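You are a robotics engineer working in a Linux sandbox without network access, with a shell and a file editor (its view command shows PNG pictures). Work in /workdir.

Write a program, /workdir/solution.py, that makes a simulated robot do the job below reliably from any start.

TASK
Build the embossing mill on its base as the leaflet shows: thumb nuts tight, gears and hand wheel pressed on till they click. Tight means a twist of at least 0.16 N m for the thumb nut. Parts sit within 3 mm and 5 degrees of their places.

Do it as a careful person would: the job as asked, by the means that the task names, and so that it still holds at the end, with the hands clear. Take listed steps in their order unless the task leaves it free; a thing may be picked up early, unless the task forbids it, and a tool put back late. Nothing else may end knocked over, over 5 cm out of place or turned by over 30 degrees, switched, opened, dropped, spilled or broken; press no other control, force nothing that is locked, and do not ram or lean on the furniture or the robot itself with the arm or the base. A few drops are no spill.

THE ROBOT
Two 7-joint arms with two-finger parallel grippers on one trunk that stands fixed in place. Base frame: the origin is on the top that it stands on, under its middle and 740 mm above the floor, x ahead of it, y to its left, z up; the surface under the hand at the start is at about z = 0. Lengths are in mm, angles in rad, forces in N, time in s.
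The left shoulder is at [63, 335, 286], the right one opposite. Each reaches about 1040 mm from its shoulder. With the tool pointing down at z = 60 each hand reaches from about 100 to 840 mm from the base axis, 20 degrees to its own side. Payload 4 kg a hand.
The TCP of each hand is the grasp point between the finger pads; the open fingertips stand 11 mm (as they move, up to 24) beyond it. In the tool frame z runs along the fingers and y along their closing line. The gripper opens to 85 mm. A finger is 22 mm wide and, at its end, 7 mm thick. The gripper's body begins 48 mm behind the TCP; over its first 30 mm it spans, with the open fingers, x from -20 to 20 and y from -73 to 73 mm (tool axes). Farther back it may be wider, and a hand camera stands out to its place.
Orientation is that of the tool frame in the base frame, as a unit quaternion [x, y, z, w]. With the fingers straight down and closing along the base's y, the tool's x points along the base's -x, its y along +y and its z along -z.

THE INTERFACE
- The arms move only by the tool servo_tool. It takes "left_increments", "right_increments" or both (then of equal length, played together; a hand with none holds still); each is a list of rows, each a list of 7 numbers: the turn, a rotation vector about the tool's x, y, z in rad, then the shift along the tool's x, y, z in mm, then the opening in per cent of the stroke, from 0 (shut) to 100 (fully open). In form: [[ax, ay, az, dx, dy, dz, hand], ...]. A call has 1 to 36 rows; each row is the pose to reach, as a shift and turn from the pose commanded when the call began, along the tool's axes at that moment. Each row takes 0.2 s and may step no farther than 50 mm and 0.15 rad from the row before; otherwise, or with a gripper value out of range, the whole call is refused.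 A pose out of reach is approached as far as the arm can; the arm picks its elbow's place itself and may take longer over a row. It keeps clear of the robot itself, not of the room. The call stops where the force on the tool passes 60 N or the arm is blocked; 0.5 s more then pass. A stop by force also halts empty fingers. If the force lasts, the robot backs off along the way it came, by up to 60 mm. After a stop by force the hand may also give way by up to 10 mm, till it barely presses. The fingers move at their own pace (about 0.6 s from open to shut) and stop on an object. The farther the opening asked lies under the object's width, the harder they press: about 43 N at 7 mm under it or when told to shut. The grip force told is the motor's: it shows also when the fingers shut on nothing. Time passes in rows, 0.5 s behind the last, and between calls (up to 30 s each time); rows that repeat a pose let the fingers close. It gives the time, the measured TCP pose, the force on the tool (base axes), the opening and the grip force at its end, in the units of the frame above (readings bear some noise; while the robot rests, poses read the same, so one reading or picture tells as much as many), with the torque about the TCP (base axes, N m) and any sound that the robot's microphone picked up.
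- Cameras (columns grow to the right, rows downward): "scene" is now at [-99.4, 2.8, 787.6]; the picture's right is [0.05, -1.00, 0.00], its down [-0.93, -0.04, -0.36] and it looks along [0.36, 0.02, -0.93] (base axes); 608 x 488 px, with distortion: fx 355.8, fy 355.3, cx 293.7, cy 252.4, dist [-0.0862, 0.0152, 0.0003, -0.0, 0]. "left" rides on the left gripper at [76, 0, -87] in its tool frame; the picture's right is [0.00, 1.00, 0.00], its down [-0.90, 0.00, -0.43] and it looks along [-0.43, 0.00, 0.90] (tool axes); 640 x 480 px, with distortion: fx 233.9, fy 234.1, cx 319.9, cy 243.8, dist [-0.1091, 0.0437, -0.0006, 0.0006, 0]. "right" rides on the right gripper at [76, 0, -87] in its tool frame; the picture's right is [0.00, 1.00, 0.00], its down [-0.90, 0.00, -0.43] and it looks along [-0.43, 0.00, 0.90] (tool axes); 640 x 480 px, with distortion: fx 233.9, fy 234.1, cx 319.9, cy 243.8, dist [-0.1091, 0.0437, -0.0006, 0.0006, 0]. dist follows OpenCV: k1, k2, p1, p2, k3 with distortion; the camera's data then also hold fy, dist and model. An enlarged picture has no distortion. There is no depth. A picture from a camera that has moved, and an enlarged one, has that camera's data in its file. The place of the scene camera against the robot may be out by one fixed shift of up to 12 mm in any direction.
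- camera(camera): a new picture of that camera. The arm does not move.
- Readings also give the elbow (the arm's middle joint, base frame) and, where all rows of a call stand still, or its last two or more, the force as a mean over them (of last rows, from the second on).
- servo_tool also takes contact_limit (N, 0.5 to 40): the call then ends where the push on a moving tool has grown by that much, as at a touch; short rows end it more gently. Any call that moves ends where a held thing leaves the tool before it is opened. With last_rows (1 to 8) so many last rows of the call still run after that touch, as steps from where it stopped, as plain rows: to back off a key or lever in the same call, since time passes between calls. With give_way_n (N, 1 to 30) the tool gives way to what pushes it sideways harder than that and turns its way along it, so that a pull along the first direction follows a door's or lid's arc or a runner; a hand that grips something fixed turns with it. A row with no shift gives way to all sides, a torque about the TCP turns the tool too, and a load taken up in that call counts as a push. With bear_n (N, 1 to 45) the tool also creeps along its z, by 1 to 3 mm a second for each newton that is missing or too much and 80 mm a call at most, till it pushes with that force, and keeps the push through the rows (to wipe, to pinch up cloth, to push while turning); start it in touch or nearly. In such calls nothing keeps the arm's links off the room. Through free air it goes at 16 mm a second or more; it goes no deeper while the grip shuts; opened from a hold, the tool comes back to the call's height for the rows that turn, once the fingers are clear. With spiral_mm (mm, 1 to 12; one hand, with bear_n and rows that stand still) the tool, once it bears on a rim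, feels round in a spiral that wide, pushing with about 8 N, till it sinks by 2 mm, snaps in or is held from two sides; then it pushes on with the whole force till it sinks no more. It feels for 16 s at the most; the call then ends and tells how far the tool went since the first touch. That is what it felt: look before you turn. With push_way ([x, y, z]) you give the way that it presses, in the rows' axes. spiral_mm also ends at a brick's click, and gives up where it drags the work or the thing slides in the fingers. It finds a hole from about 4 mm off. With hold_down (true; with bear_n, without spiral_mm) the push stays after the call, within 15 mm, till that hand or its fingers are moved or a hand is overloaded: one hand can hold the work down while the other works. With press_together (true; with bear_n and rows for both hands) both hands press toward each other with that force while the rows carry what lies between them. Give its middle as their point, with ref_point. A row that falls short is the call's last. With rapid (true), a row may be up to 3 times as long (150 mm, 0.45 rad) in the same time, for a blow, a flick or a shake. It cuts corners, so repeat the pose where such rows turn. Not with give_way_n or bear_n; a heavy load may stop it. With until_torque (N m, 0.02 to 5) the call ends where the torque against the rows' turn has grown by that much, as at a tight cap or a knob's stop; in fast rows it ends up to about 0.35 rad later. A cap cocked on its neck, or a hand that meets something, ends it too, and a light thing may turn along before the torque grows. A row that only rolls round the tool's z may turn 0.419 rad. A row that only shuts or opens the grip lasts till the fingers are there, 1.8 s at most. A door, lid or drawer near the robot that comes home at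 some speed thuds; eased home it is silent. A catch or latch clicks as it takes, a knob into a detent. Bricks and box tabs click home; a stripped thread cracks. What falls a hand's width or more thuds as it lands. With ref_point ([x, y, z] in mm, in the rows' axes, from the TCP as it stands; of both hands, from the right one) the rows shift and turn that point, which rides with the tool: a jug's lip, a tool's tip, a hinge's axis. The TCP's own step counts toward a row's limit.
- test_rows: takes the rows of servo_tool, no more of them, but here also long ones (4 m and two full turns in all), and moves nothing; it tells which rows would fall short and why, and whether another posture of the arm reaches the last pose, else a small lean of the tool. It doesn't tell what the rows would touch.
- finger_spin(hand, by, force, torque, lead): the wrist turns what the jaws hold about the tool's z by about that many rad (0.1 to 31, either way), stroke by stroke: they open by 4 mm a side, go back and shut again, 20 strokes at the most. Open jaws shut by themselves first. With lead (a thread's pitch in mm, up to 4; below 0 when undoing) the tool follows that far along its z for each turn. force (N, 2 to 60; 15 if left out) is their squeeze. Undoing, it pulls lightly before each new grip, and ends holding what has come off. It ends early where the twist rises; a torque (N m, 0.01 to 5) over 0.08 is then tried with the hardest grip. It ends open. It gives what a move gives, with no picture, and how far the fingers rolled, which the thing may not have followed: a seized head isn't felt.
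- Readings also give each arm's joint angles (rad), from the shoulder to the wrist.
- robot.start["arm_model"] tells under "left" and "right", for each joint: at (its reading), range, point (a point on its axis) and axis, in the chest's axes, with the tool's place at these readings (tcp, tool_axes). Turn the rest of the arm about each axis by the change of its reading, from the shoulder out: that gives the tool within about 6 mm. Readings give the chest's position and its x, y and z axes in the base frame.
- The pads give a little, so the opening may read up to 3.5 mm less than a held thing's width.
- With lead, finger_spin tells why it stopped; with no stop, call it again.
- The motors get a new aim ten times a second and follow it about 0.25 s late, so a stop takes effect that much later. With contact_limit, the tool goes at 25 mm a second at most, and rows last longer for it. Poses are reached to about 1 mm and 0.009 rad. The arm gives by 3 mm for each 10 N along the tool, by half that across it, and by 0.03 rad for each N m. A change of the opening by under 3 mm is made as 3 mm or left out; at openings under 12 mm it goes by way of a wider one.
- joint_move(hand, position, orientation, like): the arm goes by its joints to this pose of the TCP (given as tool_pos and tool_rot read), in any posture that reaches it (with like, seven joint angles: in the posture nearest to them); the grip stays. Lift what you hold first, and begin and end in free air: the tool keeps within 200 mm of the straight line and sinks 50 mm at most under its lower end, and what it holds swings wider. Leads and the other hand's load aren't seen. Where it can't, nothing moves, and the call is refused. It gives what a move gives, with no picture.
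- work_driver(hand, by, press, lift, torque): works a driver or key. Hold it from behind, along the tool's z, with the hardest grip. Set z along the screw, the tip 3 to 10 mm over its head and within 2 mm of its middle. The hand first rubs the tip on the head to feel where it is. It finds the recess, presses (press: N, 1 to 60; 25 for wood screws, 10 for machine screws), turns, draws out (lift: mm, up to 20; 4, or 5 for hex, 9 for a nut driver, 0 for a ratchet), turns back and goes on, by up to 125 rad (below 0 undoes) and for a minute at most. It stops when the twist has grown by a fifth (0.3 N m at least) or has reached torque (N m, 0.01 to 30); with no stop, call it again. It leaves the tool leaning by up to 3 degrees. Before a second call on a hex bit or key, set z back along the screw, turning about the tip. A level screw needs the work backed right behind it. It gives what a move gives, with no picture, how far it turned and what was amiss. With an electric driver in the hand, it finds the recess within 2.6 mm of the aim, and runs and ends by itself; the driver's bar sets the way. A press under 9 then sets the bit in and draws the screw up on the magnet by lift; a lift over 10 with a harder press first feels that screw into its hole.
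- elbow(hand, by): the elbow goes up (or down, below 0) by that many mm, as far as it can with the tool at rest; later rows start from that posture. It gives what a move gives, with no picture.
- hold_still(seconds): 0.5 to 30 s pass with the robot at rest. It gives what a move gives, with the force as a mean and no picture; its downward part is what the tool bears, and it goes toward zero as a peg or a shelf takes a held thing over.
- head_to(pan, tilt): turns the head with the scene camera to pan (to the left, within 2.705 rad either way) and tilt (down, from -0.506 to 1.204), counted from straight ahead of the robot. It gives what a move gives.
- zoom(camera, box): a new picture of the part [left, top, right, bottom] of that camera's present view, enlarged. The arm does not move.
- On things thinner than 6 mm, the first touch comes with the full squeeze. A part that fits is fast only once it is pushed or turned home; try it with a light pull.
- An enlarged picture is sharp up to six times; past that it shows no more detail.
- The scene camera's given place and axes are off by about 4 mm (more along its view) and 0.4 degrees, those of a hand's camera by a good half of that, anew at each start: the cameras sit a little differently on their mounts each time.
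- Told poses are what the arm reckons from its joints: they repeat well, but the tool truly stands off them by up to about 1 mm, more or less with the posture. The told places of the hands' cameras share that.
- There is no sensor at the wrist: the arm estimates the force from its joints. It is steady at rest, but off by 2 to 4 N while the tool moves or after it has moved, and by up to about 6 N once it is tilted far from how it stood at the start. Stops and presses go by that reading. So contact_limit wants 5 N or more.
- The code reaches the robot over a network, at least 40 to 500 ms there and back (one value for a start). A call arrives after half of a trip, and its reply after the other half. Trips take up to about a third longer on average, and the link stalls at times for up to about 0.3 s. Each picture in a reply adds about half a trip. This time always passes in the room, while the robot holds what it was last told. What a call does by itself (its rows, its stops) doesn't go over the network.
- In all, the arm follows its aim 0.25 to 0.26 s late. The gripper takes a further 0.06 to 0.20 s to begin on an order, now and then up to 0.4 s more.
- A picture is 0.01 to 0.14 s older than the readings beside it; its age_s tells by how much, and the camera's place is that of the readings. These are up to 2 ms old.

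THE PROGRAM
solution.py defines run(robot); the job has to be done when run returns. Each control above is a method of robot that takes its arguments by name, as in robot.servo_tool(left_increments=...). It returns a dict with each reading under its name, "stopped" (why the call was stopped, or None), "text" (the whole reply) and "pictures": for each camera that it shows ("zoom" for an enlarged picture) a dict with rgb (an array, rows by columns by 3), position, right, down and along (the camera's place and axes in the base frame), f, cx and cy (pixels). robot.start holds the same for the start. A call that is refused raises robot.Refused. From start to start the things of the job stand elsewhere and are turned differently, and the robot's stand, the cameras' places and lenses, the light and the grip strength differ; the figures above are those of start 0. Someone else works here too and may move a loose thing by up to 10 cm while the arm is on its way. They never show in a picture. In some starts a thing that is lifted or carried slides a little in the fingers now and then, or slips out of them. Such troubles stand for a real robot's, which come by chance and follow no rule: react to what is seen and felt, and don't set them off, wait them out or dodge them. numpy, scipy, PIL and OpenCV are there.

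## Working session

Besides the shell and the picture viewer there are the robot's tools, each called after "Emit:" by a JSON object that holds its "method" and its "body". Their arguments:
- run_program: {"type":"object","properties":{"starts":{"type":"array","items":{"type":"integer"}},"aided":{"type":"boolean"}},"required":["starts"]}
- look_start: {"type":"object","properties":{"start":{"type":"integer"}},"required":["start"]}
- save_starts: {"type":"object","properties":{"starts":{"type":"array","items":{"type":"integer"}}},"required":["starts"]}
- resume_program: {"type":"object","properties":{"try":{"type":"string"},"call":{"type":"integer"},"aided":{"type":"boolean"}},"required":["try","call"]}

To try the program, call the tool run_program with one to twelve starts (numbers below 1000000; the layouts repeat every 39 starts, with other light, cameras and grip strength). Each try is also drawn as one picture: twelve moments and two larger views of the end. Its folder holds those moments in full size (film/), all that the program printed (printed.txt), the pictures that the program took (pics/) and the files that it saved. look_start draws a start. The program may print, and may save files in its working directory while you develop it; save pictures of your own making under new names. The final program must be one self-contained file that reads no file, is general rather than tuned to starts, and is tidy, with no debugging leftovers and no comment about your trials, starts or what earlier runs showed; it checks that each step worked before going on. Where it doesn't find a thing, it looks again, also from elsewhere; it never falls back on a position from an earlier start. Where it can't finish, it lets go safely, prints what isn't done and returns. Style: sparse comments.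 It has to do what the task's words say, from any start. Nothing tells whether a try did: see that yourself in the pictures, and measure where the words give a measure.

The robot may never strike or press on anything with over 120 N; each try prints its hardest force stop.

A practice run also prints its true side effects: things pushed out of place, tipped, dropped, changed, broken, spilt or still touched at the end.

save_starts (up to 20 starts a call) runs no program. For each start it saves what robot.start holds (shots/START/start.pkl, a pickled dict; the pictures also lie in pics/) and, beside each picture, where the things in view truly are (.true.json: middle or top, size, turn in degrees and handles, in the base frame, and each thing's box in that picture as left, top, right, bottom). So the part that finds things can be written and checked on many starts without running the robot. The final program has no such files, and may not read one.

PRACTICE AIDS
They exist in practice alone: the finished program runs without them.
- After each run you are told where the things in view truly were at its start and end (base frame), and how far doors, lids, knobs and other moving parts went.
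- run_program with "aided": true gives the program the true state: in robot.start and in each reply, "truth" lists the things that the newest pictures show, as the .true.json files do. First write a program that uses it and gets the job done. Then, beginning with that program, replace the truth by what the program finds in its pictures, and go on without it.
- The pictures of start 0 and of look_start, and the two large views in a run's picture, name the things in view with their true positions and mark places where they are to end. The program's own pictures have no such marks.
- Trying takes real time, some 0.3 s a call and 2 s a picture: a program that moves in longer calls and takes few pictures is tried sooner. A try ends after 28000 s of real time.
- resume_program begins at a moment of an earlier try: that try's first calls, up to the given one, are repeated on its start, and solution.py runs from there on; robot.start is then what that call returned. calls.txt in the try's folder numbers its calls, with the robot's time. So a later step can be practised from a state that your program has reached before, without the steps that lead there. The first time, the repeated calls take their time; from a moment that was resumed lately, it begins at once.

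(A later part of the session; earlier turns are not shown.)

```bash
cd /workdir && cat src/00_head.py src/10_shapes.py src/20_vision.py
```

```text
"""Builds the embossing mill: finds each part, plans a grasp that also suits its seat, fits it and checks it."""
import collections
import copy
import functools
import itertools

import cv2
import numpy as np
from numpy import pi
from numpy.linalg import inv, norm
from scipy.spatial.transform import Rotation

X, Y, Z = np.eye(3)


class Trouble(Exception):
    """A step did not work; it may be tried again."""


def frame(R=np.eye(3), p=(0, 0, 0)):
    T = np.eye(4)
    T[:3, :3], T[:3, 3] = R, p
    return T


def shift(*p):
    return frame(p=np.ravel(p))


def turn(vector):
    return frame(Rotation.from_rotvec(vector).as_matrix())


def nudge(x):
    return shift(x[:3]) @ turn(x[3:6])


def carry(T, points):
    return np.asarray(points, float) @ T[:3, :3].T + T[:3, 3]


def unit(v):
    return v / norm(v, axis=-1, keepdims=True)


def rotvec(T):
    return Rotation.from_matrix(T[..., :3, :3]).as_rotvec()


def angle(A, B):
    """By how much two poses are turned against each other."""
    return np.arccos(np.clip(((A[..., :3, :3] * B[..., :3, :3]).sum((-1, -2)) - 1) / 2, -1, 1))


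def apart(A, B):
    return norm(A[..., :3, 3] - B[..., :3, 3], axis=-1)


def between(A, B, t):
    return frame(A[:3, :3], A[:3, 3] + t * (B[:3, 3] - A[:3, 3])) @ turn(t * rotvec(inv(A) @ B))


def spaced(lo, hi, step):
    n = max(1, int(round((hi - lo) / step)))
    return lo + (np.arange(n) + 0.5) * (hi - lo) / n


# ---------------------------------------------------------------- shapes

class Solid:
    """A box, or a cylinder along one axis, given by its bounds."""

    def __init__(self, x, y, z, axis=None, edged=True, painted=True):
        self.lo, self.hi = np.array([v if np.ndim(v) else (-v, v) for v in (x, y, z)], float).T
        self.mid, self.half = (self.lo + self.hi) / 2, (self.hi - self.lo) / 2
        self.axis, self.edged, self.painted = axis, edged, painted
        if axis is not None:
            self.across = [(axis + 1) % 3, (axis + 2) % 3]
            self.radius = self.half[self.across[0]]

    def distance(self, points):
        d = [np.abs(points[..., i] - self.mid[i]) for i in range(3)]
        if self.axis is None:
            d = [v - h for v, h in zip(d, self.half)]
        else:
            d = [np.sqrt(sum(d[i] ** 2 for i in self.across)) - self.radius, d[self.axis] - self.half[self.axis]]
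        return np.sqrt(sum(np.maximum(v, 0) ** 2 for v in d)) + np.minimum(functools.reduce(np.maximum, d), 0)

    def hides(self, points, eye, grow):
        start, way = points - self.mid, eye - points + 1e-9
        a, b = (-self.half - grow - start) / way, (self.half + grow - start) / way
        enter, leave = np.maximum(np.minimum(a, b).max(1), 0), np.minimum(np.maximum(a, b).min(1), 1)
        if self.axis is not None:
            s, w = start[:, self.across], way[:, self.across]
            t = np.clip(-(s * w).sum(1) / (w * w).sum(1), enter, leave)
            return (enter < leave) & (norm(s + t[:, None] * w, axis=1) < self.radius + grow)
        return enter < leave

    def ring(self, angles):
        u, v = np.eye(3)[self.across]
        return np.outer(np.cos(angles), u) + np.outer(np.sin(angles), v)

    def corners(self):
        if self.axis is None:
            return self.mid + self.half * np.array(list(itertools.product((-1, 1), repeat=3)))
        rim = self.mid + self.radius * self.ring(spaced(0, 2 * pi, 0.3))
        along = np.eye(3)[self.axis] * self.half
        return np.vstack([rim - along, rim + along])

    def edges(self, step):
        if self.axis is None:
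            pairs = itertools.combinations(self.corners(), 2)
            return np.vstack([segment(a, b, step, 1.5) for a, b in pairs if np.count_nonzero(np.abs(a - b) > 1e-6) == 1])
        angles = spaced(0, 2 * pi, min(step / self.radius, 0.26))
        along = np.eye(3)[self.axis] * self.half
        return np.vstack([np.c_[self.mid + s * along + self.radius * self.ring(angles), self.ring(angles + pi / 2)] for s in (-1, 1)])

    def flanks(self, eye, step):
        d = (eye - self.mid)[self.across]
        if norm(d) < 1.05 * self.radius:
            return np.zeros((0, 6))
        angles = np.arctan2(d[1], d[0]) + np.array([-1, 1]) * np.arccos(self.radius / norm(d))
        along = np.eye(3)[self.axis] * self.half
        return np.vstack([segment(p - along, p + along, step, 0.7) for p in self.mid + self.radius * self.ring(angles)])

    def skin(self, step):
        grid = [np.linspace(a, b, int(np.ceil((b - a) / step)) + 1) for a, b in zip(self.lo, self.hi)]
        points = np.stack(np.meshgrid(*grid), -1).reshape(-1, 3)
        points = points[np.abs(self.distance(points)) < 1e-6]
        if self.axis is None:
            return points
        rim = self.radius * self.ring(spaced(0, 2 * pi, min(step / self.radius, 0.8)))
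        axis = self.mid + np.outer(grid[self.axis] - self.mid[self.axis], np.eye(3)[self.axis])
        return np.vstack([points, (axis[:, None] + rim).reshape(-1, 3)])


def rod(radius, z, x=0.0, y=0.0, **more):
    return Solid((x - radius, x + radius), (y - radius, y + radius), z, axis=2, **more)


def axle(radius, y, z=0.0, **more):
    return Solid(radius, y, (z - radius, z + radius), axis=1, **more)


def segment(a, b, step, trim=0.0):
    a, b = np.array(a, float), np.array(b, float)
    length = norm(b - a)
    trim = min(trim, length / 3)
    points = a + np.outer(spaced(trim, length - trim, step), (b - a) / length)
    return np.c_[points, np.tile((b - a) / length, (len(points), 1))]


def polygon(corners, step, trim=0.0):
    return np.vstack([segment(a, b, step, trim) for a, b in zip(corners, np.roll(corners, 1, 0))])


class Shape:
    """Solids less cuts, with the edges that a picture shows of them (rows of point and direction)."""

    def __init__(self, solids, cuts=(), lines=(), step=2.0):
        self.solids, self.cuts, self.step = solids, cuts, step
        edges = np.vstack([np.zeros((0, 6))] + [s.edges(step) for s in [*solids, *cuts] if s.edged])
        keep = np.abs(self.distance(edges[:, :3])) < 0.05
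        for cut in cuts:
            keep &= cut.distance(edges[:, :3]) > -0.05
            if cut.axis == 1:
                keep &= norm((edges[:, :3] - cut.mid)[:, cut.across], axis=1) > cut.radius - 0.05
        self.edges = np.vstack([edges[keep], *lines])
        self.corners = np.vstack([s.corners() for s in solids])
        self.box = Solid(*zip(self.corners.min(0), self.corners.max(0)))
        self.mid, self.radius = self.box.mid, norm(self.corners - self.box.mid, axis=1).max()

    def skin(self):
        return np.vstack([s.skin(np.clip(s.half.min() / 3, 4, 8)) for s in self.solids])

    def distance(self, points):
        return functools.reduce(np.minimum, (s.distance(points) for s in self.solids))

    def hides(self, points, eye, grow):
        hidden = self.box.hides(points, eye, grow + 0.2)
        if hidden.any():
            hidden[hidden] = np.any([s.hides(points[hidden], eye, grow) & (s.distance(eye) > 8) for s in self.solids], 0)
        return hidden

    def outline(self, eye):
        round_ones = [s.flanks(eye, self.step) for s in self.solids if s.edged and s.axis is not None]
        edges = np.vstack([self.edges, *round_ones])
        return edges[~self.hides(edges[:, :3], eye, -0.15)]


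def distances(points, obstacles, limit):
    """From each point to the nearest of the (shape, pose) obstacles, told up to the limit."""
    flat = np.ascontiguousarray(points.reshape(-1, 3).T)
    least, lo, hi = np.full(flat.shape[1], float(limit)), flat.min(1), flat.max(1)
    poses = np.array([pose for _, pose in obstacles]).reshape(-1, 4, 4)
    mids, halves = (np.array([getattr(shape.box, a) for shape, _ in obstacles]).reshape(-1, 3, 1) for a in ('mid', 'half'))
    centres, extents = poses[:, :3, 3] + (poses[:, :3, :3] @ mids)[..., 0], (np.abs(poses[:, :3, :3]) @ halves)[..., 0] + limit
    for i in np.flatnonzero(((centres + extents > lo) & (centres - extents < hi)).all(1)):
        local = poses[i, :3, :3].T @ (flat - poses[i, :3, 3:])
        x, y, z = np.abs(local - mids[i]) < halves[i] + limit
        near = np.flatnonzero(x & y & z)
        if len(near):
            least[near] = np.minimum(least[near], obstacles[i][0].distance(local[:, near].T))
    return least.reshape(points.shape[:-1])


def block(x, y, z, axis=None):
    return Shape([Solid(x, y, z, axis, edged=False)])


def strut(a, b, radius):
    z = unit(np.subtract(b, a))
    x = unit(np.cross(np.eye(3)[np.argmin(np.abs(z))], z))
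    return block(radius, radius, (0, norm(np.subtract(b, a))), 2), frame(np.c_[x, np.cross(z, x), z], a)


# ---------------------------------------------------------------- pictures

def camera_frame(picture):
    axes = np.array([picture['right'], picture['down'], picture['along']]).T
    return frame(Rotation.from_matrix(axes).as_matrix(), picture['position'])


class View:
    """An enlarged (so undistorted) picture, and the things known to stand in its way."""

    def __init__(self, picture, correction=np.eye(4), blockers=()):
        self.told = camera_frame(picture)
        self.pose = self.told @ correction
        self.f, self.centre = picture['f'], np.array([picture['cx'], picture['cy']])
        self.image = cv2.GaussianBlur(picture['rgb'].astype(np.float32), (0, 0), 0.8)
        self.size = np.array(self.image.shape[1::-1])
        self.blockers = list(blockers)

    @property
    def eye(self):
        return self.pose[:3, 3]

    def project(self, points):
        c = (points - self.eye) @ self.pose[:3, :3]
        return self.f * c[..., :2] / np.maximum(c[..., 2:], 1.0) + self.centre

    def ground(self, pixels, height):
        rays = ((pixels - self.centre) / self.f) @ self.pose[:3, :2].T + self.pose[:3, 2]
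        return self.eye + rays * (height - self.eye[2]) / np.minimum(rays[..., 2:], -0.02)

    def window(self, zoom, corner):
        part = copy.copy(self)
        part.f, part.centre = self.f * zoom, (self.centre + 0.5) * zoom - 0.5 - corner
        return part

    def sample(self, pixels):
        return cv2.remap(self.image, pixels.astype(np.float32), None, cv2.INTER_LINEAR, borderMode=cv2.BORDER_REPLICATE)

    def shows(self, points, others=()):
        pixels = self.project(points)
        seen = ((pixels > 3) & (pixels < self.size - 4)).all(1)
        for shape, pose in [*self.blockers, *others]:
            index = np.flatnonzero(seen)
            if len(index):
                local = inv(pose)
                seen[index] = ~shape.hides(carry(local, points[index]), carry(local, self.eye), 0.5)
        return seen


def find_edges(view, shape, pose, reach, others=()):
    """For each visible edge point: the picture's edge within reach (mm) across it, and how clear that is."""
    edges = shape.outline(carry(inv(pose), view.eye))
    edges = edges[view.shows(carry(pose, edges[:, :3]), others)]
    scale = view.f / norm(carry(pose, shape.mid) - view.eye)
    pixels = view.project(carry(pose, edges[:, :3]))
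    along = view.project(carry(pose, edges[:, :3] + 0.1 * edges[:, 3:])) - pixels
    keep = norm(along, axis=1) > 0.02 * scale
    points, pixels, along = edges[keep, :3], pixels[keep], unit(along[keep])
    normal = along[:, ::-1] * (1, -1)
    if not len(points):
        return points, normal, np.zeros(0), np.zeros(0), np.zeros(0), scale
    n = int(np.clip(np.ceil(reach * scale), 2, 60))
    offsets = np.arange(-n - 2, n + 3)
    across = pixels[:, None] + normal[:, None] * offsets[:, None]
    profile = np.mean([view.sample(across + k * along[:, None]) for k in (-1.5, 0, 1.5)], 0)
    slope = norm(profile[:, 2:] - profile[:, :-2], axis=2) / np.sqrt(profile[:, 1:-1].mean(2) / 128 + 0.1)
    before, here, after = slope[:, :-2], slope[:, 1:-1], slope[:, 2:]
    clear = np.where((here >= before) & (here > after), here ** 2 / (here ** 2 + 12.0 ** 2), 0)
    best = np.argmax(clear * np.exp(-(offsets[2:-2] / n) ** 2), 1)
    before, here, after, clear = (a[np.arange(len(best)), best] for a in (before, here, after, clear))
    offset = best - n + np.clip(0.5 * (after - before) / np.maximum(2 * here - before - after, 1e-6), -0.5, 0.5)
    return points, normal, (normal * pixels).sum(1) + offset, clear, offset, scale


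def align(views, shape, poses_of, sigma, reaches, others=()):
    """The parameters, spread by sigma about zero, for which poses_of lays the shape on the views' edges."""
    sigma = np.asarray(sigma, float)
    x = np.zeros(len(sigma))
    for reach in reaches:
        found = [find_edges(v, shape, T, reach, others) for v, T in zip(views, poses_of(x))]
        weight = np.concatenate([f[3] for f in found])
        if weight.sum() < 5:
            break
        width = np.concatenate([np.full(len(f[3]), max(0.3 * reach, 0.6 / f[5])) for f in found])

        def misses(x):
            return np.concatenate([((v.project(carry(T, f[0])) * f[1]).sum(1) - f[2]) / f[5]
                                   for v, T, f in zip(views, poses_of(x), found)]) / width

        miss = misses(x)
        J = np.stack([(misses(x + step) - miss) * 1e3 for step in np.diag(sigma) * 1e-3], 1)
        u = np.zeros(len(x))
        for _ in range(6):
            w = 0.3 * weight / (1 + (miss + J @ u) ** 2) ** 1.5
            u = -np.linalg.solve(J.T @ (J * w[:, None]) + np.eye(len(x)), J.T @ (w * miss) + x / sigma)
        x = x + u * sigma
    return x


def fit_pose(views, shape, pose, sigma, reaches, axes=np.eye(4), others=()):
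    """The pose moved onto the views' edges; sigma holds for shifts and turns along the given axes."""
    pivot = frame(axes[:3, :3], carry(pose, shape.mid))
    rest = inv(pivot) @ pose
    x = align(views, shape, lambda x: [pivot @ nudge(x) @ rest] * len(views), sigma, reaches, others)
    return pivot @ nudge(x) @ rest


def edge_score(view, shape, pose, others=()):
    """How much of the visible outline lies on edges, each direction counting alike, and what share of it is visible."""
    points, normal, _, clear, offset, scale = find_edges(view, shape, pose, 1.0, others)
    if len(points) < 8:
        return 0.0, 0.0
    on_edge = np.sqrt(clear) * np.exp(-(offset / max(0.6 * scale, 1.3)) ** 2)
    alike = ((normal @ normal.T) ** 8).mean(1)
    return np.average(on_edge, weights=1 / (alike + 0.1)), len(points) / len(shape.outline(carry(inv(pose), view.eye)))
```

```bash
cd /workdir && cat src/30_parts.py src/40_detect.py
```

```text
# ---------------------------------------------------------------- the kit
# Mill frame: origin under the middle of the base, x along the feed, y along the rollers, the gears at -y.

PLATE, POST_TOP, PEG_TOP, LOWER_AXIS, UPPER_AXIS, TOOTH = 14.0, 144.0, 34.0, 54.0, 94.0, 2 * pi / 22
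THREAD, PITCH, TWIST = 8.0, 1.25, 0.24
POSTS = [(x, y) for y in (70, -70) for x in (30, -30)]
TRIANGLE = np.array([[0, -94, PLATE], [8, -85, PLATE], [-8, -85, PLATE]])
HALF_TURN = [np.eye(4), turn(Z * pi)]


def rolls(axis, n):
    return [turn(axis * 2 * pi * k / n) for k in range(n)]


class Pinch:
    """Two opposite faces, or lines, that the pads can take: their middle, closing axis, width and extent."""

    def __init__(self, middle, axis, width, half, pose=np.eye(4)):
        grid = np.stack(np.meshgrid(*[spaced(-h, h, 1.5) for h in half]), -1).reshape(-1, 3)
        self.points, self.axis, self.width = carry(pose, grid + middle), pose[:3, :3] @ axis, width


def box_pinches(solid):
    return [Pinch(solid.mid, axis, 2 * solid.half @ axis, solid.half * (1 - axis)) for axis in np.eye(3) if solid.half @ axis < 36]


def disc_pinches(radius, z, flat):
    middle, half = Z * np.mean(z), (z[1] - z[0]) / 2
    across = [Pinch(middle, Y, 2 * radius, (flat, 0, half), T) for T in rolls(Z, 24)[:12]]
    return across + [Pinch(middle, Z, 2 * half, (0.7 * radius, 0.7 * radius, 0))]


class Kind:
    """A sort of part. twins: turns that leave it as good on its seat; rests: how it can lie, the usual way first;
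    span: the turn after which it looks the same lying so; entry: its way out of the seat until it is free;
    drop: how far above the seat it may be let go; bare: how far the fingertips stay above its underside."""

    def __init__(self, name, colour, shape, pinches=(), twins=HALF_TURN, rests=(), span=pi, entry=0.0, drop=0.0, trim='steel',
                 lookalikes=HALF_TURN[:1], bare=1.5):
        self.name, self.colour, self.trim, self.shape, self.pinches = name, colour, trim, shape, pinches
        self.twins, self.span, self.entry, self.drop, self.lookalikes, self.bare = twins, span, entry, drop, lookalikes, bare
        self.rests = []
        for vector in [0 * Z, *rests]:
            T = turn(vector) @ shift(-shape.mid)
            self.rests.append(shift(0, 0, -carry(T, shape.corners)[:, 2].min()) @ T)

    def rest_of(self, pose):
        return int(np.argmax([max((rest @ T)[2, :3] @ pose[2, :3] for T in self.twins) for rest in self.rests]))

    def height(self, pose):
        return max(carry(pose, s.corners())[:, 2].max() for s in self.shape.solids if s.painted)


def bar(name, colour, height, grooves, flips, **more):
    body = Solid(42, 10, (0, height))
    cuts = [rod(4.7, (0, height), x) for x in (-30, 30)] + [axle(6.3, 10, z) for z in grooves]
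    lips = [segment((x, -10, z), (x, 10, z), 2, 1.5) for x in (-6.3, 6.3) for z in grooves]
    twins = HALF_TURN + [shift(0, 0, height) @ turn(X * pi) @ T for T in HALF_TURN if flips]
    rests = [Y * pi / 2, X * pi / 2] + [X * pi] * (not flips)
    return Kind(name, colour, Shape([body], cuts, lips), box_pinches(body), twins, rests, **more)


def roller(name, colour, end, **more):
    ends = [axle(6, (59, 83), painted=False), axle(6, (-83, -59), painted=False), axle(4.5, (-end, -83), painted=False)]
    pinches = [Pinch(0 * X, X, 31.2, (0, 45, 0))]
    return Kind(name, colour, Shape([axle(16.3, 59)] + ends), pinches, [np.eye(4)], span=2 * pi, lookalikes=HALF_TURN, **more)


def gear(name, colour, entry):
    angles = (np.arange(22)[:, None] * TOOTH + [-0.09, -0.035, 0.035, 0.09]).ravel()
    rim = np.tile([18, 21.5, 21.5, 18], 22)[:, None] * np.c_[np.cos(angles), np.sin(angles), 0 * angles]
    shape = Shape([rod(21.3, (0, 12), edged=False)], [rod(4.9, (0, 12))], [polygon(rim + Z * z, 2) for z in (0, 12)])
    return Kind(name, colour, shape, disc_pinches(21.4, (0, 12), 4.5), rolls(Z, 22), span=TOOTH, entry=entry, lookalikes=rolls(Z, 44)[:2])


def base_shape():
    solids = [Solid(79.6, 94.6, (0, PLATE))]
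    for x, y in POSTS:
        a, b = np.sign([x, y])
        solids += [rod(4, (PLATE, POST_TOP - 2), x, y, painted=False), rod(2.9, (POST_TOP - 2, POST_TOP), x, y, painted=False),
                   rod(4, (PLATE, PEG_TOP - 3), 50 * a, 36 * b, painted=False), rod(5, (PLATE, 16), 68 * a, 83 * b, painted=False)]
    return Shape(solids, step=3)


TABLE_TOP, HANDLE = Solid(27, 57, (48, 55)), Solid(8, 25, (8, 32), painted=False)
BASE = Kind('base', 'plate', base_shape())
LEAFLET = Shape([Solid((0, 25), 211, (0, 297), edged=False), Solid((25, 110), 150, (50, 200), edged=False)])
FEED_TABLE = Kind('feed table', 'grey', Shape([TABLE_TOP, Solid(6, 48, (24, 48)), Solid(14, 48, (0, 24))], step=3),
                  box_pinches(TABLE_TOP)[:1] + box_pinches(Solid(14, 48, (0, 24)))[:1], entry=PEG_TOP - PLATE, drop=2)
CHEEK = bar('side cheek', 'green', 40, [40], False, entry=POST_TOP - PLATE, drop=8)
WHITE_BEARING = bar('white bearing', 'white', 40, [0, 40], True, entry=POST_TOP - 54, drop=4)
BLACK_BEARING = bar('black bearing', 'black', 18, [0], False, entry=POST_TOP - 94, drop=12)
PAD = bar('pressure pad', 'red', 8, [], True, entry=POST_TOP - 112, drop=4)
PLAIN_ROLLER = roller('plain roller', 'steel', 113, entry=22, drop=22)
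PATTERNED_ROLLER = roller('patterned roller', 'brass', 95, entry=16, drop=3)
BRIDGE = Kind('top bridge', 'green', Shape([Solid(42, 82, (0, 8)), HANDLE], [rod(4.7, (0, 8), x, y) for x, y in POSTS], step=3),
              box_pinches(HANDLE)[:1], entry=POST_TOP - 120, drop=2, trim='black')
NUT = Kind('thumb nut', 'brass', Shape([rod(12.8, (6, 18)), rod(10, (0, 6))], [rod(4.35, (0, 18))]),
           disc_pinches(12.8, (6, 18), 2), rolls(Z, 24), [X * pi], span=0.01, entry=POST_TOP - 128, bare=4.5)
YELLOW_GEAR, BLUE_GEAR = gear('yellow gear', 'yellow', 12), gear('blue gear', 'blue', 30)
WHEEL = Kind('hand wheel', 'pink', Shape([rod(28, (4, 18)), rod(9, (0, 4)), rod(3.7, (18, 24), 19, edged=False, painted=False),
                                          rod(6.8, (24, 40), 19, painted=False)], [rod(4.9, (0, 18))]),
             disc_pinches(28, (4, 18), 3), rolls(Z, 24), span=2 * pi, entry=18, trim='black')


def on_shaft(y, z):
    return shift(0, y, z) @ turn(X * pi / 2)


STEPS = [
    (FEED_TABLE, [shift(x, 0, PLATE) for x in (50, -50)]),
    (CHEEK, [shift(0, y, PLATE) for y in (70, -70)]),
    (PLAIN_ROLLER, [shift(0, 0, LOWER_AXIS)]),
    (WHITE_BEARING, [shift(0, y, 54) for y in (70, -70)]),
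    (PATTERNED_ROLLER, [shift(0, 0, UPPER_AXIS)]),
    (BLACK_BEARING, [shift(0, y, 94) for y in (70, -70)]),
    (PAD, [shift(0, y, 112) for y in (70, -70)]),
    (BRIDGE, [shift(0, 0, 120)]),
    (NUT, [shift(x, y, 128) for x, y in POSTS]),
    (YELLOW_GEAR, [on_shaft(-83, UPPER_AXIS) @ turn(Z * TOOTH / 2)]),
    (BLUE_GEAR, [on_shaft(-83, LOWER_AXIS)]),
    (WHEEL, [on_shaft(-95, LOWER_AXIS)]),
]
CRADLE_HEIGHT = 6.0
CRADLE = Shape([Solid(54, y, (0, z), edged=False) for y, z in ((52, CRADLE_HEIGHT), ((34, 46), 9), ((-46, -34), 9))])
for cradled in (PLAIN_ROLLER, PATTERNED_ROLLER):
    cradled.rests = [shift(0, 0, 15.6 + CRADLE_HEIGHT), shift(0, 0, 15.6)]


# ---------------------------------------------------------------- finding things

# Ranges of lightness, redness and blueness, as logarithms of the ratio to the bench top's own colour.
COLOURS = {
    'bench': ((-0.9, 0.3), (-0.05, 0.05), (-0.04, 0.05)),
    'white': ((0.15, 1.2), (0.07, 0.22), (-0.24, -0.09)),
    'grey': ((-0.25, 0.42), (0.09, 0.22), (-0.16, -0.04)),
    'steel': ((-0.35, 0.65), (0.09, 0.24), (-0.2, -0.04)),
    'black': ((-2.5, -0.2), (0.09, 0.25), (-0.18, -0.02)),
    'green': ((-0.9, 0.5), (-0.55, -0.15), (-0.3, -0.08)),
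    'red': ((-1.8, 0.0), (0.75, 1.8), (-0.35, -0.03)),
    'brass': ((-0.9, 0.4), (0.22, 0.5), (-1.3, -0.5)),
    'yellow': ((-0.3, 0.7), (0.2, 0.55), (-1.9, -0.6)),
    'blue': ((-1.2, 0.0), (-0.7, -0.15), (0.22, 0.8)),
    'pink': ((-0.9, 0.3), (0.5, 1.1), (0.03, 0.4)),
}


def shades(rgb):
    log = np.log(rgb + 8)
    return np.stack([log[..., 1], log[..., 0] - log[..., 1], log[..., 2] - log[..., 1]], -1)


def paint(mask, view, corners, value):
    if (carry(inv(view.pose), corners)[:, 2] > 5).any():
        pixels = np.clip(view.project(corners), -2e4, 2e4)
        cv2.fillConvexPoly(mask, cv2.convexHull(np.round(pixels * 4).astype(np.int32)), value, shift=2)


class Colours:
    """Tells for each pixel of a view how well it goes with each colour."""

    def __init__(self, view, over_bench):
        self.view, self.over_bench, self.masks = view, over_bench, {}
        shade = shades(view.image)
        some = shade[self.free(0) > 0][::7] if self.free(0).sum() > 500 else shade[::5, ::5].reshape(-1, 3)
        blueness = some[:, 2] - some[:, 1]
        shade -= np.median(some[blueness >= min(np.median(blueness), np.percentile(blueness, 85) - 0.05)], 0)
        miss = {}
        for name, ranges in COLOURS.items():
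            lo, hi = np.array(ranges, np.float32).T
            off = np.maximum(np.maximum(lo - shade, shade - hi), 0) / np.float32([0.12, 0.035, 0.035])
            miss[name] = norm(off, axis=-1)
        least = np.min(list(miss.values()), 0)
        self.fits = {name: np.exp(-(m - least) ** 2) for name, m in miss.items()}
        self.fits['plate'], self.fits['white'] = self.fits['white'], self.fits['white'] * self.paler(shade)

    def paler(self, shade):
        """How clearly each pixel is paler than the bench round it, which glare can bleach too."""
        pale = np.clip(128 + 150 * (shade @ np.float32([1, 1, -1])) * self.free(0), 0, 255)
        zoom = 0.15 * norm(self.view.ground(self.view.size / 2, 0) - self.view.eye) / self.view.f
        small = cv2.resize(np.uint8(pale), tuple(np.clip(self.view.size * zoom, 4, 300).astype(int)), interpolation=cv2.INTER_AREA)
        around = cv2.resize(cv2.medianBlur(small, 15), tuple(self.view.size))
        return np.where(self.free(0) > 0, np.clip((pale - around) / 12, 0, 1), 1)

    def free(self, height):
        """The pixels through which a thing of this height on the bench could be seen."""
        level = int(np.ceil(height / 20)) * 20
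        if level not in self.masks:
            pixels = np.stack(np.meshgrid(*[spaced(4, n - 5, 5) for n in self.view.size]), -1)
            points = self.view.ground(pixels.reshape(-1, 2), level)
            seen = self.over_bench(points)
            seen[seen] = self.view.shows(points[seen])
            self.masks[level] = cv2.resize(np.float32(seen.reshape(pixels.shape[:2])), tuple(self.view.size), interpolation=cv2.INTER_NEAREST)
        return self.masks[level]

    def layers(self, kind, free):
        return cv2.merge([self.fits[kind.colour], free, free * (1 - self.fits[kind.trim])])

    def stencil(self, shape, pose, zoom, corner, size):
        """Weights over the painted faces, the bare ends and the band round the outline, in a window of the shrunken view."""
        window = self.view.window(zoom, corner)
        faces, whole = np.zeros((2, size, size), np.uint8)
        for solid in sorted(shape.solids, key=lambda s: carry(pose, s.mid)[2]):
            corners = carry(pose, solid.corners())
            paint(whole, window, corners, 1)
            paint(faces, window, corners, int(solid.painted))
            if solid.painted:
                on_side = solid.axis is not None and abs(pose[2, solid.axis]) < 0.7
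                paint(faces, window, corners[(corners[:, 2] > corners[:, 2].max() - 3) | on_side], 4)
        band = cv2.dilate(whole, np.ones((7, 7), np.uint8)) - whole
        return [np.float32(m / max(m.sum(), 1)) for m in (faces, whole * (faces == 0), band)]

    def matches(self, kind, rest, near, reach):
        """Poses in which the part, lying in this rest, would explain the patches of its colour; the best first."""
        view, shape = self.view, kind.shape
        middle, free = carry(rest, shape.mid), self.free(kind.height(rest))
        zoom = min(1.0, norm(near - view.eye) / view.f / np.clip(shape.radius / 30, 1.0, 2.5))
        layers = cv2.resize(self.layers(kind, free), None, fx=zoom, fy=zoom, interpolation=cv2.INTER_AREA)
        rows, columns = np.nonzero(cv2.blur(layers[..., 0] * layers[..., 1], (5, 5)) > 0.8)
        spots = view.ground((np.c_[columns, rows] + 0.5) / zoom - 0.5, middle[2])
        spots = spots[norm(spots[:, :2] - near[:2], axis=1) < reach]
        cell, yaws, found = max(50.0, shape.radius), spaced(0, kind.span, max(0.1, 8 / shape.radius)), []
        while len(spots):
            spot = spots[norm(spots - spots[0], axis=1) < cell].mean(0)
            spots = spots[1:][norm(spots[1:] - spot, axis=1) > cell]
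            scale = zoom * view.f / ((spot - view.eye) @ view.pose[:3, 2])
            half, play = int(1.3 * shape.radius * scale) + 6, int(cell * scale)
            corner = np.round((view.project(spot) + 0.5) * zoom - 0.5).astype(int) - half
            hit, seen, wrong = cv2.split(cv2.warpAffine(layers, np.c_[np.eye(2), play - corner], (2 * (half + play) + 1,) * 2))
            hit = hit * seen + (0.2 + 0.5 * hit) * (1 - seen)
            scores = []
            for yaw in yaws:
                faces, ends, band = self.stencil(shape, shift(spot * (1, 1, 0)) @ turn(Z * yaw) @ rest, zoom, corner, 2 * half + 1)
                score = cv2.matchTemplate(hit, faces - band, cv2.TM_CCORR)
                scores.append(score - 0.3 * cv2.matchTemplate(wrong, ends, cv2.TM_CCORR) if ends.any() else score)
            best, which = np.max(scores, 0), np.argmax(scores, 0)
            while best.max() > 0.25:
                row, column = np.unravel_index(best.argmax(), best.shape)
                place = view.ground(view.project(spot) + (np.array([column, row]) - play) / zoom, middle[2])
                found.append((best[row, column], place, yaws[which[row, column]]))
                cv2.circle(best, (int(column), int(row)), int(max(20, 0.6 * shape.radius) * scale), 0, -1)
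        distinct = []
        for score, place, yaw in sorted(found, key=lambda f: -f[0]):
            if all(norm(place - other) > max(20, 0.6 * shape.radius) for _, other, _ in distinct):
                distinct.append((score, place, yaw))
        return [(score, shift(place * (1, 1, 0)) @ turn(Z * yaw) @ rest) for score, place, yaw in distinct]

    def score(self, kind, pose):
        """How well the colour fills the outline and stops at it, and the share of the part that is in sight."""
        view, shape = self.view, kind.shape
        spot, free = carry(pose, shape.mid), self.free(kind.height(pose))
        zoom = min(1.0, norm(spot - view.eye) / view.f / 1.2)
        half = int(1.3 * shape.radius * zoom * view.f / max((spot - view.eye) @ view.pose[:3, 2], 60)) + 6
        corner = np.round((view.project(spot) + 0.5) * zoom - 0.5).astype(int) - half
        faces, ends, band = self.stencil(shape, pose, zoom, corner, 2 * half + 1)
        M = np.c_[zoom * np.eye(2), (zoom - 1) / 2 - corner]
        hit, seen, wrong = cv2.split(cv2.warpAffine(self.layers(kind, free), M, faces.shape))
        share = (seen * faces).sum()
        inside, outside = (hit * seen * faces).sum() / max(share, 0.01), (hit * (0.6 + 0.4 * seen) * band).sum()
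        return inside - outside - 0.3 * (wrong * ends).sum(), share
```

```bash
cd /workdir && cat src/50_arm.py src/60_world.py
```

```text
# ---------------------------------------------------------------- the robot's build

def fingertip(gap):
    """How far the fingers reach past the TCP at this opening."""
    return np.sqrt(57.5 ** 2 - (gap / 2 - 5.5) ** 2) - 33


@functools.lru_cache(None)
def hand_shape(gap):
    g, tip = gap / 2, fingertip(gap)
    finger = [(11, (g, g + 7.5), (tip - 38, tip)), (7.5, (g, g + 13.5), (tip - 40, tip - 7)), (14, (g, g + 33), (tip - 60, tip - 40)),
              (19.5, (min(g, 7 + g / 3), g + 13), (-80, tip - 43)), (14, (g, g / 2 + 53), (-66, tip - 56)), (14, (0, 69), (-98, -56 - g / 4))]
    boxes = finger + [(x, (-b, -a), z) for x, (a, b), z in finger]
    boxes += [(20, 42, (-95, -48)), (30, 38, (-95, -79)), ((-58, -30), 20, (-122, -79)), ((62, 102), 16, (-120, -89)),
              ((30, 90), 12, (-122, -104)), ((30, 86), 46, (-172, -141))]
    return Shape([Solid(*box, edged=False) for box in boxes] + [rod(39, (-150, -95), edged=False), rod(47, (-175, -141), edged=False)])


COLUMN = Shape([rod(48, (0, 240), edged=False), rod(66, (230, 335), edged=False), Solid((-72, 0), 44, (0, 90), edged=False)])


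def mast(pan):
    T = turn(Z * pan)
    return [(block(47, 47, (0, 100), 2), T), (block((-75, 82), 28, (92, 118)), T), (block((-200, -50), 70, (650, 850)), T),
            strut(carry(T, (-10, 0, 100)), carry(T, (-138, 0, 660)), 32)]


def zyz(R):
    """Both sets of angles about z, y and z that make up each rotation."""
    a = np.c_[np.arctan2(R[:, 1, 2], R[:, 0, 2]), np.arccos(np.clip(R[:, 2, 2], -1, 1)), np.arctan2(R[:, 2, 1], -R[:, 2, 0])]
    return a, a * (1, -1, 1) + (pi, 0, pi)


class Chain:
    """An arm's kinematics; joint angles come in rows."""

    def __init__(self, model, chest):
        self.at, (self.lo, self.hi) = np.array(model['at']), np.array(model['range']).T
        self.point, axis = carry(chest, model['point']), unit(np.array(model['axis'])) @ chest[:3, :3].T
        self.axis, self.cross = axis, np.array([np.cross(np.eye(3), a) for a in axis])
        self.tool = chest @ frame(Rotation.from_matrix(np.array(model['tool_axes']).T).as_matrix(), model['tcp'])
        upright, P, A = (a[0] for a in self.fk(np.zeros(7)))
        self.upright, self.sign = upright[:3, :3], np.sign(A.sum(1))
        self.shoulder = np.r_[P[0, :2], P[1, 2]]
        self.upper, self.fore, self.hand = P[3, 2] - P[1, 2], P[5, 2] - P[3, 2], upright[2, 3] - P[5, 2]

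    def fk(self, q):
        q = np.atleast_2d(q) - self.at
        steps = np.eye(3) + np.sin(q)[..., None, None] * self.cross + (1 - np.cos(q))[..., None, None] * (self.cross @ self.cross)
        R, t, P, A = np.eye(3), 0, np.empty((len(q), 7, 3)), np.empty((len(q), 7, 3))
        for i in range(7):
            P[:, i], A[:, i] = R @ self.point[i] + t, R @ self.axis[i]
            R = R @ steps[:, i]
            t = P[:, i] - R @ self.point[i]
        T = np.tile(np.eye(4), (len(q), 1, 1))
        T[:, :3, :3], T[:, :3, 3] = R, t
        return T @ self.tool, P, A

    def reach(self, q, goal, steps=2):
        """The nearest joint angles for the goal, which is how the arm itself follows a row, and the miss that is left."""
        for k in range(steps + 1):
            T, P, A = self.fk(q)
            R = goal[:3, :3] @ T[:, :3, :3].transpose(0, 2, 1)
            miss = np.hstack([(goal[:3, 3] - T[:, :3, 3]) / 300, (R[:, [2, 0, 1], [1, 2, 0]] - R[:, [1, 2, 0], [2, 0, 1]]) / 2])
            if k == steps:
                return q, 300 * norm(miss, axis=1)
            arms, i, j = (T[:, None, :3, 3] - P) / 300, [1, 2, 0], [2, 0, 1]
            J = np.concatenate([A[..., i] * arms[..., j] - A[..., j] * arms[..., i], A], 2)
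            step = (J @ np.linalg.solve(J.transpose(0, 2, 1) @ J + 1e-4 * np.eye(6), miss[..., None]))[..., 0]
            q = q + step * np.minimum(1, 0.5 / (np.abs(step).max(1, keepdims=True) + 1e-9))

    def follow(self, q, poses):
        """Joint angles along the poses, for each of the first postures; nan from where the arm cannot follow."""
        track = [np.atleast_2d(q)]
        alive = np.ones(len(track[0]), bool)
        for pose in poses:
            q = np.full_like(track[0], np.nan)
            if alive.any():
                ahead, miss = self.reach(track[-1][alive], pose)
                good = (miss < 1.5) & self.within(ahead) & (np.abs(ahead - track[-1][alive]).max(1) < 0.6)
                alive[alive] = good
                q[alive] = ahead[good]
            track.append(q)
        return np.stack(track, 1)

    def within(self, q):
        return ((q > self.lo + 0.05) & (q < self.hi - 0.05)).all(-1) & (q[..., 3] > 0.3)

    def postures(self, goal):
        """Joint angles for the goal with the elbow up or swung aside."""
        wrist = goal[:3, 3] - self.hand * goal[:3, 2] - self.shoulder
        bend = (wrist @ wrist - self.upper ** 2 - self.fore ** 2) / (2 * self.upper * self.fore)
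        if not np.cos(self.hi[3]) < bend < 0.97:
            return np.zeros((0, 7))
        bend = np.arccos(bend)
        lean = np.arctan2(norm(wrist[:2]), wrist[2]) - np.arctan2(self.fore * np.sin(bend), self.upper + self.fore * np.cos(bend))
        swings = np.array([0, 0.2, -0.2, 0.45, -0.45, 0.75, -0.75, 1.1, -1.1])
        upper = Rotation.from_rotvec(np.outer(swings, unit(wrist))) * Rotation.from_euler('ZY', [np.arctan2(wrist[1], wrist[0]), lean])
        fore = (upper * Rotation.from_rotvec(Y * bend)).inv().as_matrix() @ goal[:3, :3] @ self.upright.T
        q = np.vstack([np.c_[a, np.full(len(a), bend), b] for a in zyz(upper.as_matrix()) for b in zyz(fore)]) * self.sign
        q = (q + pi) % (2 * pi) - pi
        q, miss = self.reach(q[(np.abs(q[:, 2]) < 2.2) & (np.abs(q[:, 4]) < 2.2)], goal)
        return q[(miss < 1) & self.within(q)]

    def clearance(self, q, obstacles):
        """The room that is left round the links, up to 60 mm, for joint angles of any shape."""
        T, P, _ = self.fk(np.nan_to_num(q.reshape(-1, 7)))
        joints = np.stack([P[:, 1], P[:, 3], P[:, 5], P[:, 6]], 1)
        along = np.r_[np.linspace(0.4, 1, 5), np.linspace(1.15, 2, 7), np.linspace(2.3, 2.9, 3)]
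        link, part = np.minimum(along.astype(int), 2), (along - np.minimum(along.astype(int), 2))[:, None]
        points = joints[:, link] * (1 - part) + joints[:, link + 1] * part
        room = np.minimum(distances(points, obstacles, 110), points[..., 2]).min(1) - 50
        own = norm(points[:, 7:] - np.clip(points[:, 7:], self.shoulder * (1, 1, 0), self.shoulder), axis=2).min(1) - 105
        return np.where(np.isnan(q[..., 0]), -1, np.minimum(room, own).reshape(q.shape[:-1]))

    def swing(self, q):
        """How far the elbow is swung from its highest place."""
        P = self.fk(q)[1]
        along = P[:, 5] - P[:, 1]
        return np.arccos(np.clip((unit(np.cross(along, P[:, 3] - P[:, 1])) * unit(np.cross(along, Z))).sum(1), -1, 1))

    def awkward(self, q):
        return self.swing(q) + np.maximum(np.abs(q) - (2.5, 1.8, 1.5, 2.35, 1.3, 1.85, 2.3), 0) @ (1, 1, 0.5, 2, 1, 2, 1)

    def column(self):
        return COLUMN, shift(self.shoulder * (1, 1, 0))

    def links(self, q):
        P = self.fk(q)[1][0]
        return [strut(P[1], P[3] + 45 * unit(P[3] - P[1]), 58), strut(P[3], P[5] + 40 * unit(P[5] - P[3]), 52), strut(P[5], P[6], 47)]


def line(start, *ends, step=48.0):
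    """Poses along straight moves from start through the ends, as rows may take them."""
    poses = []
    for end in ends:
        n = max(apart(start, end) / step, angle(start, end) / 0.14)
        n = int(np.ceil(n - 1e-4))
        poses += [between(start, end, k / n) for k in range(1, n + 1)]
        start = end
    return poses


def upright(yaw, tilt=0.0):
    """The tool pointing down, its fingers swung by tilt to the camera's side."""
    return turn(Z * yaw) @ turn(Y * (pi + tilt))


# ---------------------------------------------------------------- what stands where

class Thing:
    def __init__(self, kind, pose, eye=None):
        self.kind, self.pose, self.eye = kind, pose, eye
        self.seat, self.score = None, 0.0

    @property
    def body(self):
        return self.kind.shape, self.pose

    @property
    def middle(self):
        return carry(self.pose, self.kind.shape.mid)

    @property
    def points(self):
        return carry(self.pose, self.kind.shape.skin)

    def overlap(self, bodies):
        return -distances(np.vstack([self.points, self.middle]), bodies, 1).min()

    def in_line_with(self, other):
        """The share of this thing's picture that the other one covers, in front of it or behind."""
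        beyond = self.eye + 2 * (self.points[::5] - self.eye)
        return other.kind.shape.hides(carry(inv(other.pose), beyond), carry(inv(other.pose), self.eye), 0).mean()


def lying(views, kind, pose, spread, others=()):
    """The pose of a thing on the bench, moved onto its edges."""
    reaches = [r for r in (6, 4, 2.5) if r <= spread] + [2, 1.5, 1, 0.7]
    return fit_pose(views, kind.shape, pose, [spread, spread, 0.6, 0.003, 0.003, 0.15], reaches, others=others)


class World:
    def __init__(self, pan):
        self.mast, self.room, self.furniture, self.things = mast(pan), [], [], []
        self.mill, self.bench = np.eye(4), np.array([[-300, -800], [900, 800]])

    def over_bench(self, points, margin=0.0):
        local = carry(inv(self.mill), points)[..., :2]
        return ((local > self.bench[0] + margin) & (local < self.bench[1] - margin)).all(-1)

    @property
    def loose(self):
        return [t for t in self.things if t.seat is None]

    @property
    def built(self):
        return [(BASE.shape, self.mill)] + [t.body for t in self.things if t.seat is not None]

    def spots(self, step, margin):
        return carry(self.mill, [(x, y, 10) for x in spaced(*self.bench[:, 0] + (margin, -margin), step)
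                                 for y in spaced(*self.bench[:, 1] + (margin, -margin), step)])

    def known(self, kind):
        return [t for t in self.loose if t.kind is kind]

    def forget(self, thing):
        self.things = [t for t in self.things if t is not thing]

    def wanted(self, kind):
        return sum(len(seats) for k, seats in STEPS if k is kind) - sum(t.kind is kind and t.seat is not None for t in self.things)

    def obstacles(self, but=None):
        return self.room + self.mast + self.furniture + [(BASE.shape, self.mill)] + [t.body for t in self.things if t is not but]

    def find_base(self, view):
        colours = Colours(view, self.over_bench)
        found = []
        for _, pose in colours.matches(BASE, np.eye(4), 300 * X, 500)[:4]:
            pose = fit_pose([view], BASE.shape, pose, [8, 8, 8, 0.005, 0.005, 0.1], [8, 6, 4, 3, 2])
            found.append((colours.score(BASE, pose)[0] + edge_score(view, BASE.shape, pose)[0], pose))
        score, pose = max(found, key=lambda f: f[0], default=(0, None))
        if score < 0.8:
            raise Trouble('the base is not to be seen')
        return pose

    def face_triangle(self, views):
        patch = (TRIANGLE + TRIANGLE.mean(0)) / 2
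        redness = [max(shades(v.sample(v.project(carry(self.mill @ T, patch))[None]))[..., 1].mean() for v in views) for T in HALF_TURN]
        self.mill = self.mill @ HALF_TURN[int(np.argmax(redness))]

    def find_room(self, view):
        """The bench's edges, the walls behind it and beside the gears, and the leaflet that leans behind the mill."""
        self.bench = np.array([[-500, -900], [700, 900]])
        colours = Colours(view, self.over_bench)
        blue = cv2.erode(np.uint8((colours.fits['bench'] * colours.free(0)) > 0.8), np.ones((3, 3), np.uint8))
        _, labels, stats, _ = cv2.connectedComponentsWithStats(blue)
        rows, columns = np.nonzero(np.isin(labels, 1 + np.flatnonzero(stats[1:, 4] > 0.15 * stats[1:, 4].max())))
        spots = carry(inv(self.mill), view.ground(np.c_[columns, rows], self.mill[2, 3]))[:, :2]
        self.set_room(np.percentile(spots, [0.15, 99.85], axis=0) + [[-5], [5]])
        rim = np.array([(0, y, 0) for y in spaced(-205, 205, 10)] + [(0, y, z) for y in (-210, 210) for z in spaced(5, 125, 6)])
        out = np.where(rim[:, 2:] == 0, -Z, np.sign(rim[:, 1:2]) * Y)
        known = colours.free(0)
        bare = colours.fits['bench'] * known + 0.5 * (1 - known)

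        def contrast(T):
            pixels = np.float32(view.project(carry(T, [rim + 6 * out, rim - 6 * out])))
            return np.subtract(*cv2.remap(bare, pixels, None, cv2.INTER_LINEAR).mean(1))

        places = [self.mill @ shift(x, y, 0) @ turn(Y * pi / 6) for x in range(200, 320, 4) for y in range(-160, 161, 4)]
        self.furniture = [(LEAFLET, max(places, key=contrast))]

    def set_room(self, bench):
        self.bench = (front, right), (back, left) = bench
        walls = [((back, back + 500), 2000, 2000), (2000, (right - 500, right), 2000)]
        next_bench = [((200, back), (left + 40, 2000), (0, 290)), ((front, back), (left + 20, 2000), (0, 60))]
        self.room = [(block(*bounds), self.mill) for bounds in walls + next_bench]

    def candidates(self, view, near, reach, fallen):
        colours, found = Colours(view, functools.partial(self.over_bench, margin=8)), []
        fixed = self.furniture + self.mast[:1] + self.built
        for kind in (k for k, _ in STEPS if self.wanted(k)):
            rests = kind.rests if kind in fallen else kind.rests[:1]
            guesses = sorted((m for rest in rests for m in colours.matches(kind, rest, near, reach)), key=lambda m: -m[0])
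            guesses = [pose @ T for _, pose in guesses[:(self.wanted(kind) + 2) * len(rests)] for T in kind.lookalikes]
            guesses += [t.pose for t in self.loose if t.kind is kind]
            for pose in guesses:
                if norm((carry(pose, kind.shape.mid) - near)[:2]) > reach or np.less(colours.score(kind, pose), (0.15, 0.3)).any():
                    continue
                thing = Thing(kind, lying([view], kind, pose, 4), view.eye)
                (colour, share), (edges, _) = colours.score(kind, thing.pose), edge_score(view, *thing.body)
                thing.score = (colour + edges) * min(1, 0.4 + 0.7 * share)
                if colour > 0.3 and edges > 0.3 and thing.overlap(fixed) < 4.4:
                    found.append(thing)
        stale = [t for t in self.loose if norm((t.middle - near)[:2]) < reach - 10 and colours.score(t.kind, t.pose)[1] > 0.7]
        return found, stale

    def update(self, views, near, reach, fallen=()):
        """Takes in the loose things that the views show within reach of a place."""
        results = [self.candidates(view, near, reach, fallen) for view in views]
        seen = []
        for thing in sorted((t for found, _ in results for t in found), key=lambda t: -t.score):
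            room = sum(t.kind is thing.kind for t in seen) < self.wanted(thing.kind)
            if room and thing.score > (1.15 if thing.kind.rest_of(thing.pose) else 0.85) and thing.overlap([t.body for t in seen]) < 3 and all(thing.in_line_with(t) < 0.6 for t in seen):
                seen.append(thing)
        stale = [t for _, gone in results for t in gone]
        keep = [t for t in self.things if t.seat is not None or (t not in stale and t.overlap([s.body for s in seen]) < 3)]
        self.things = keep + seen
        return seen
```

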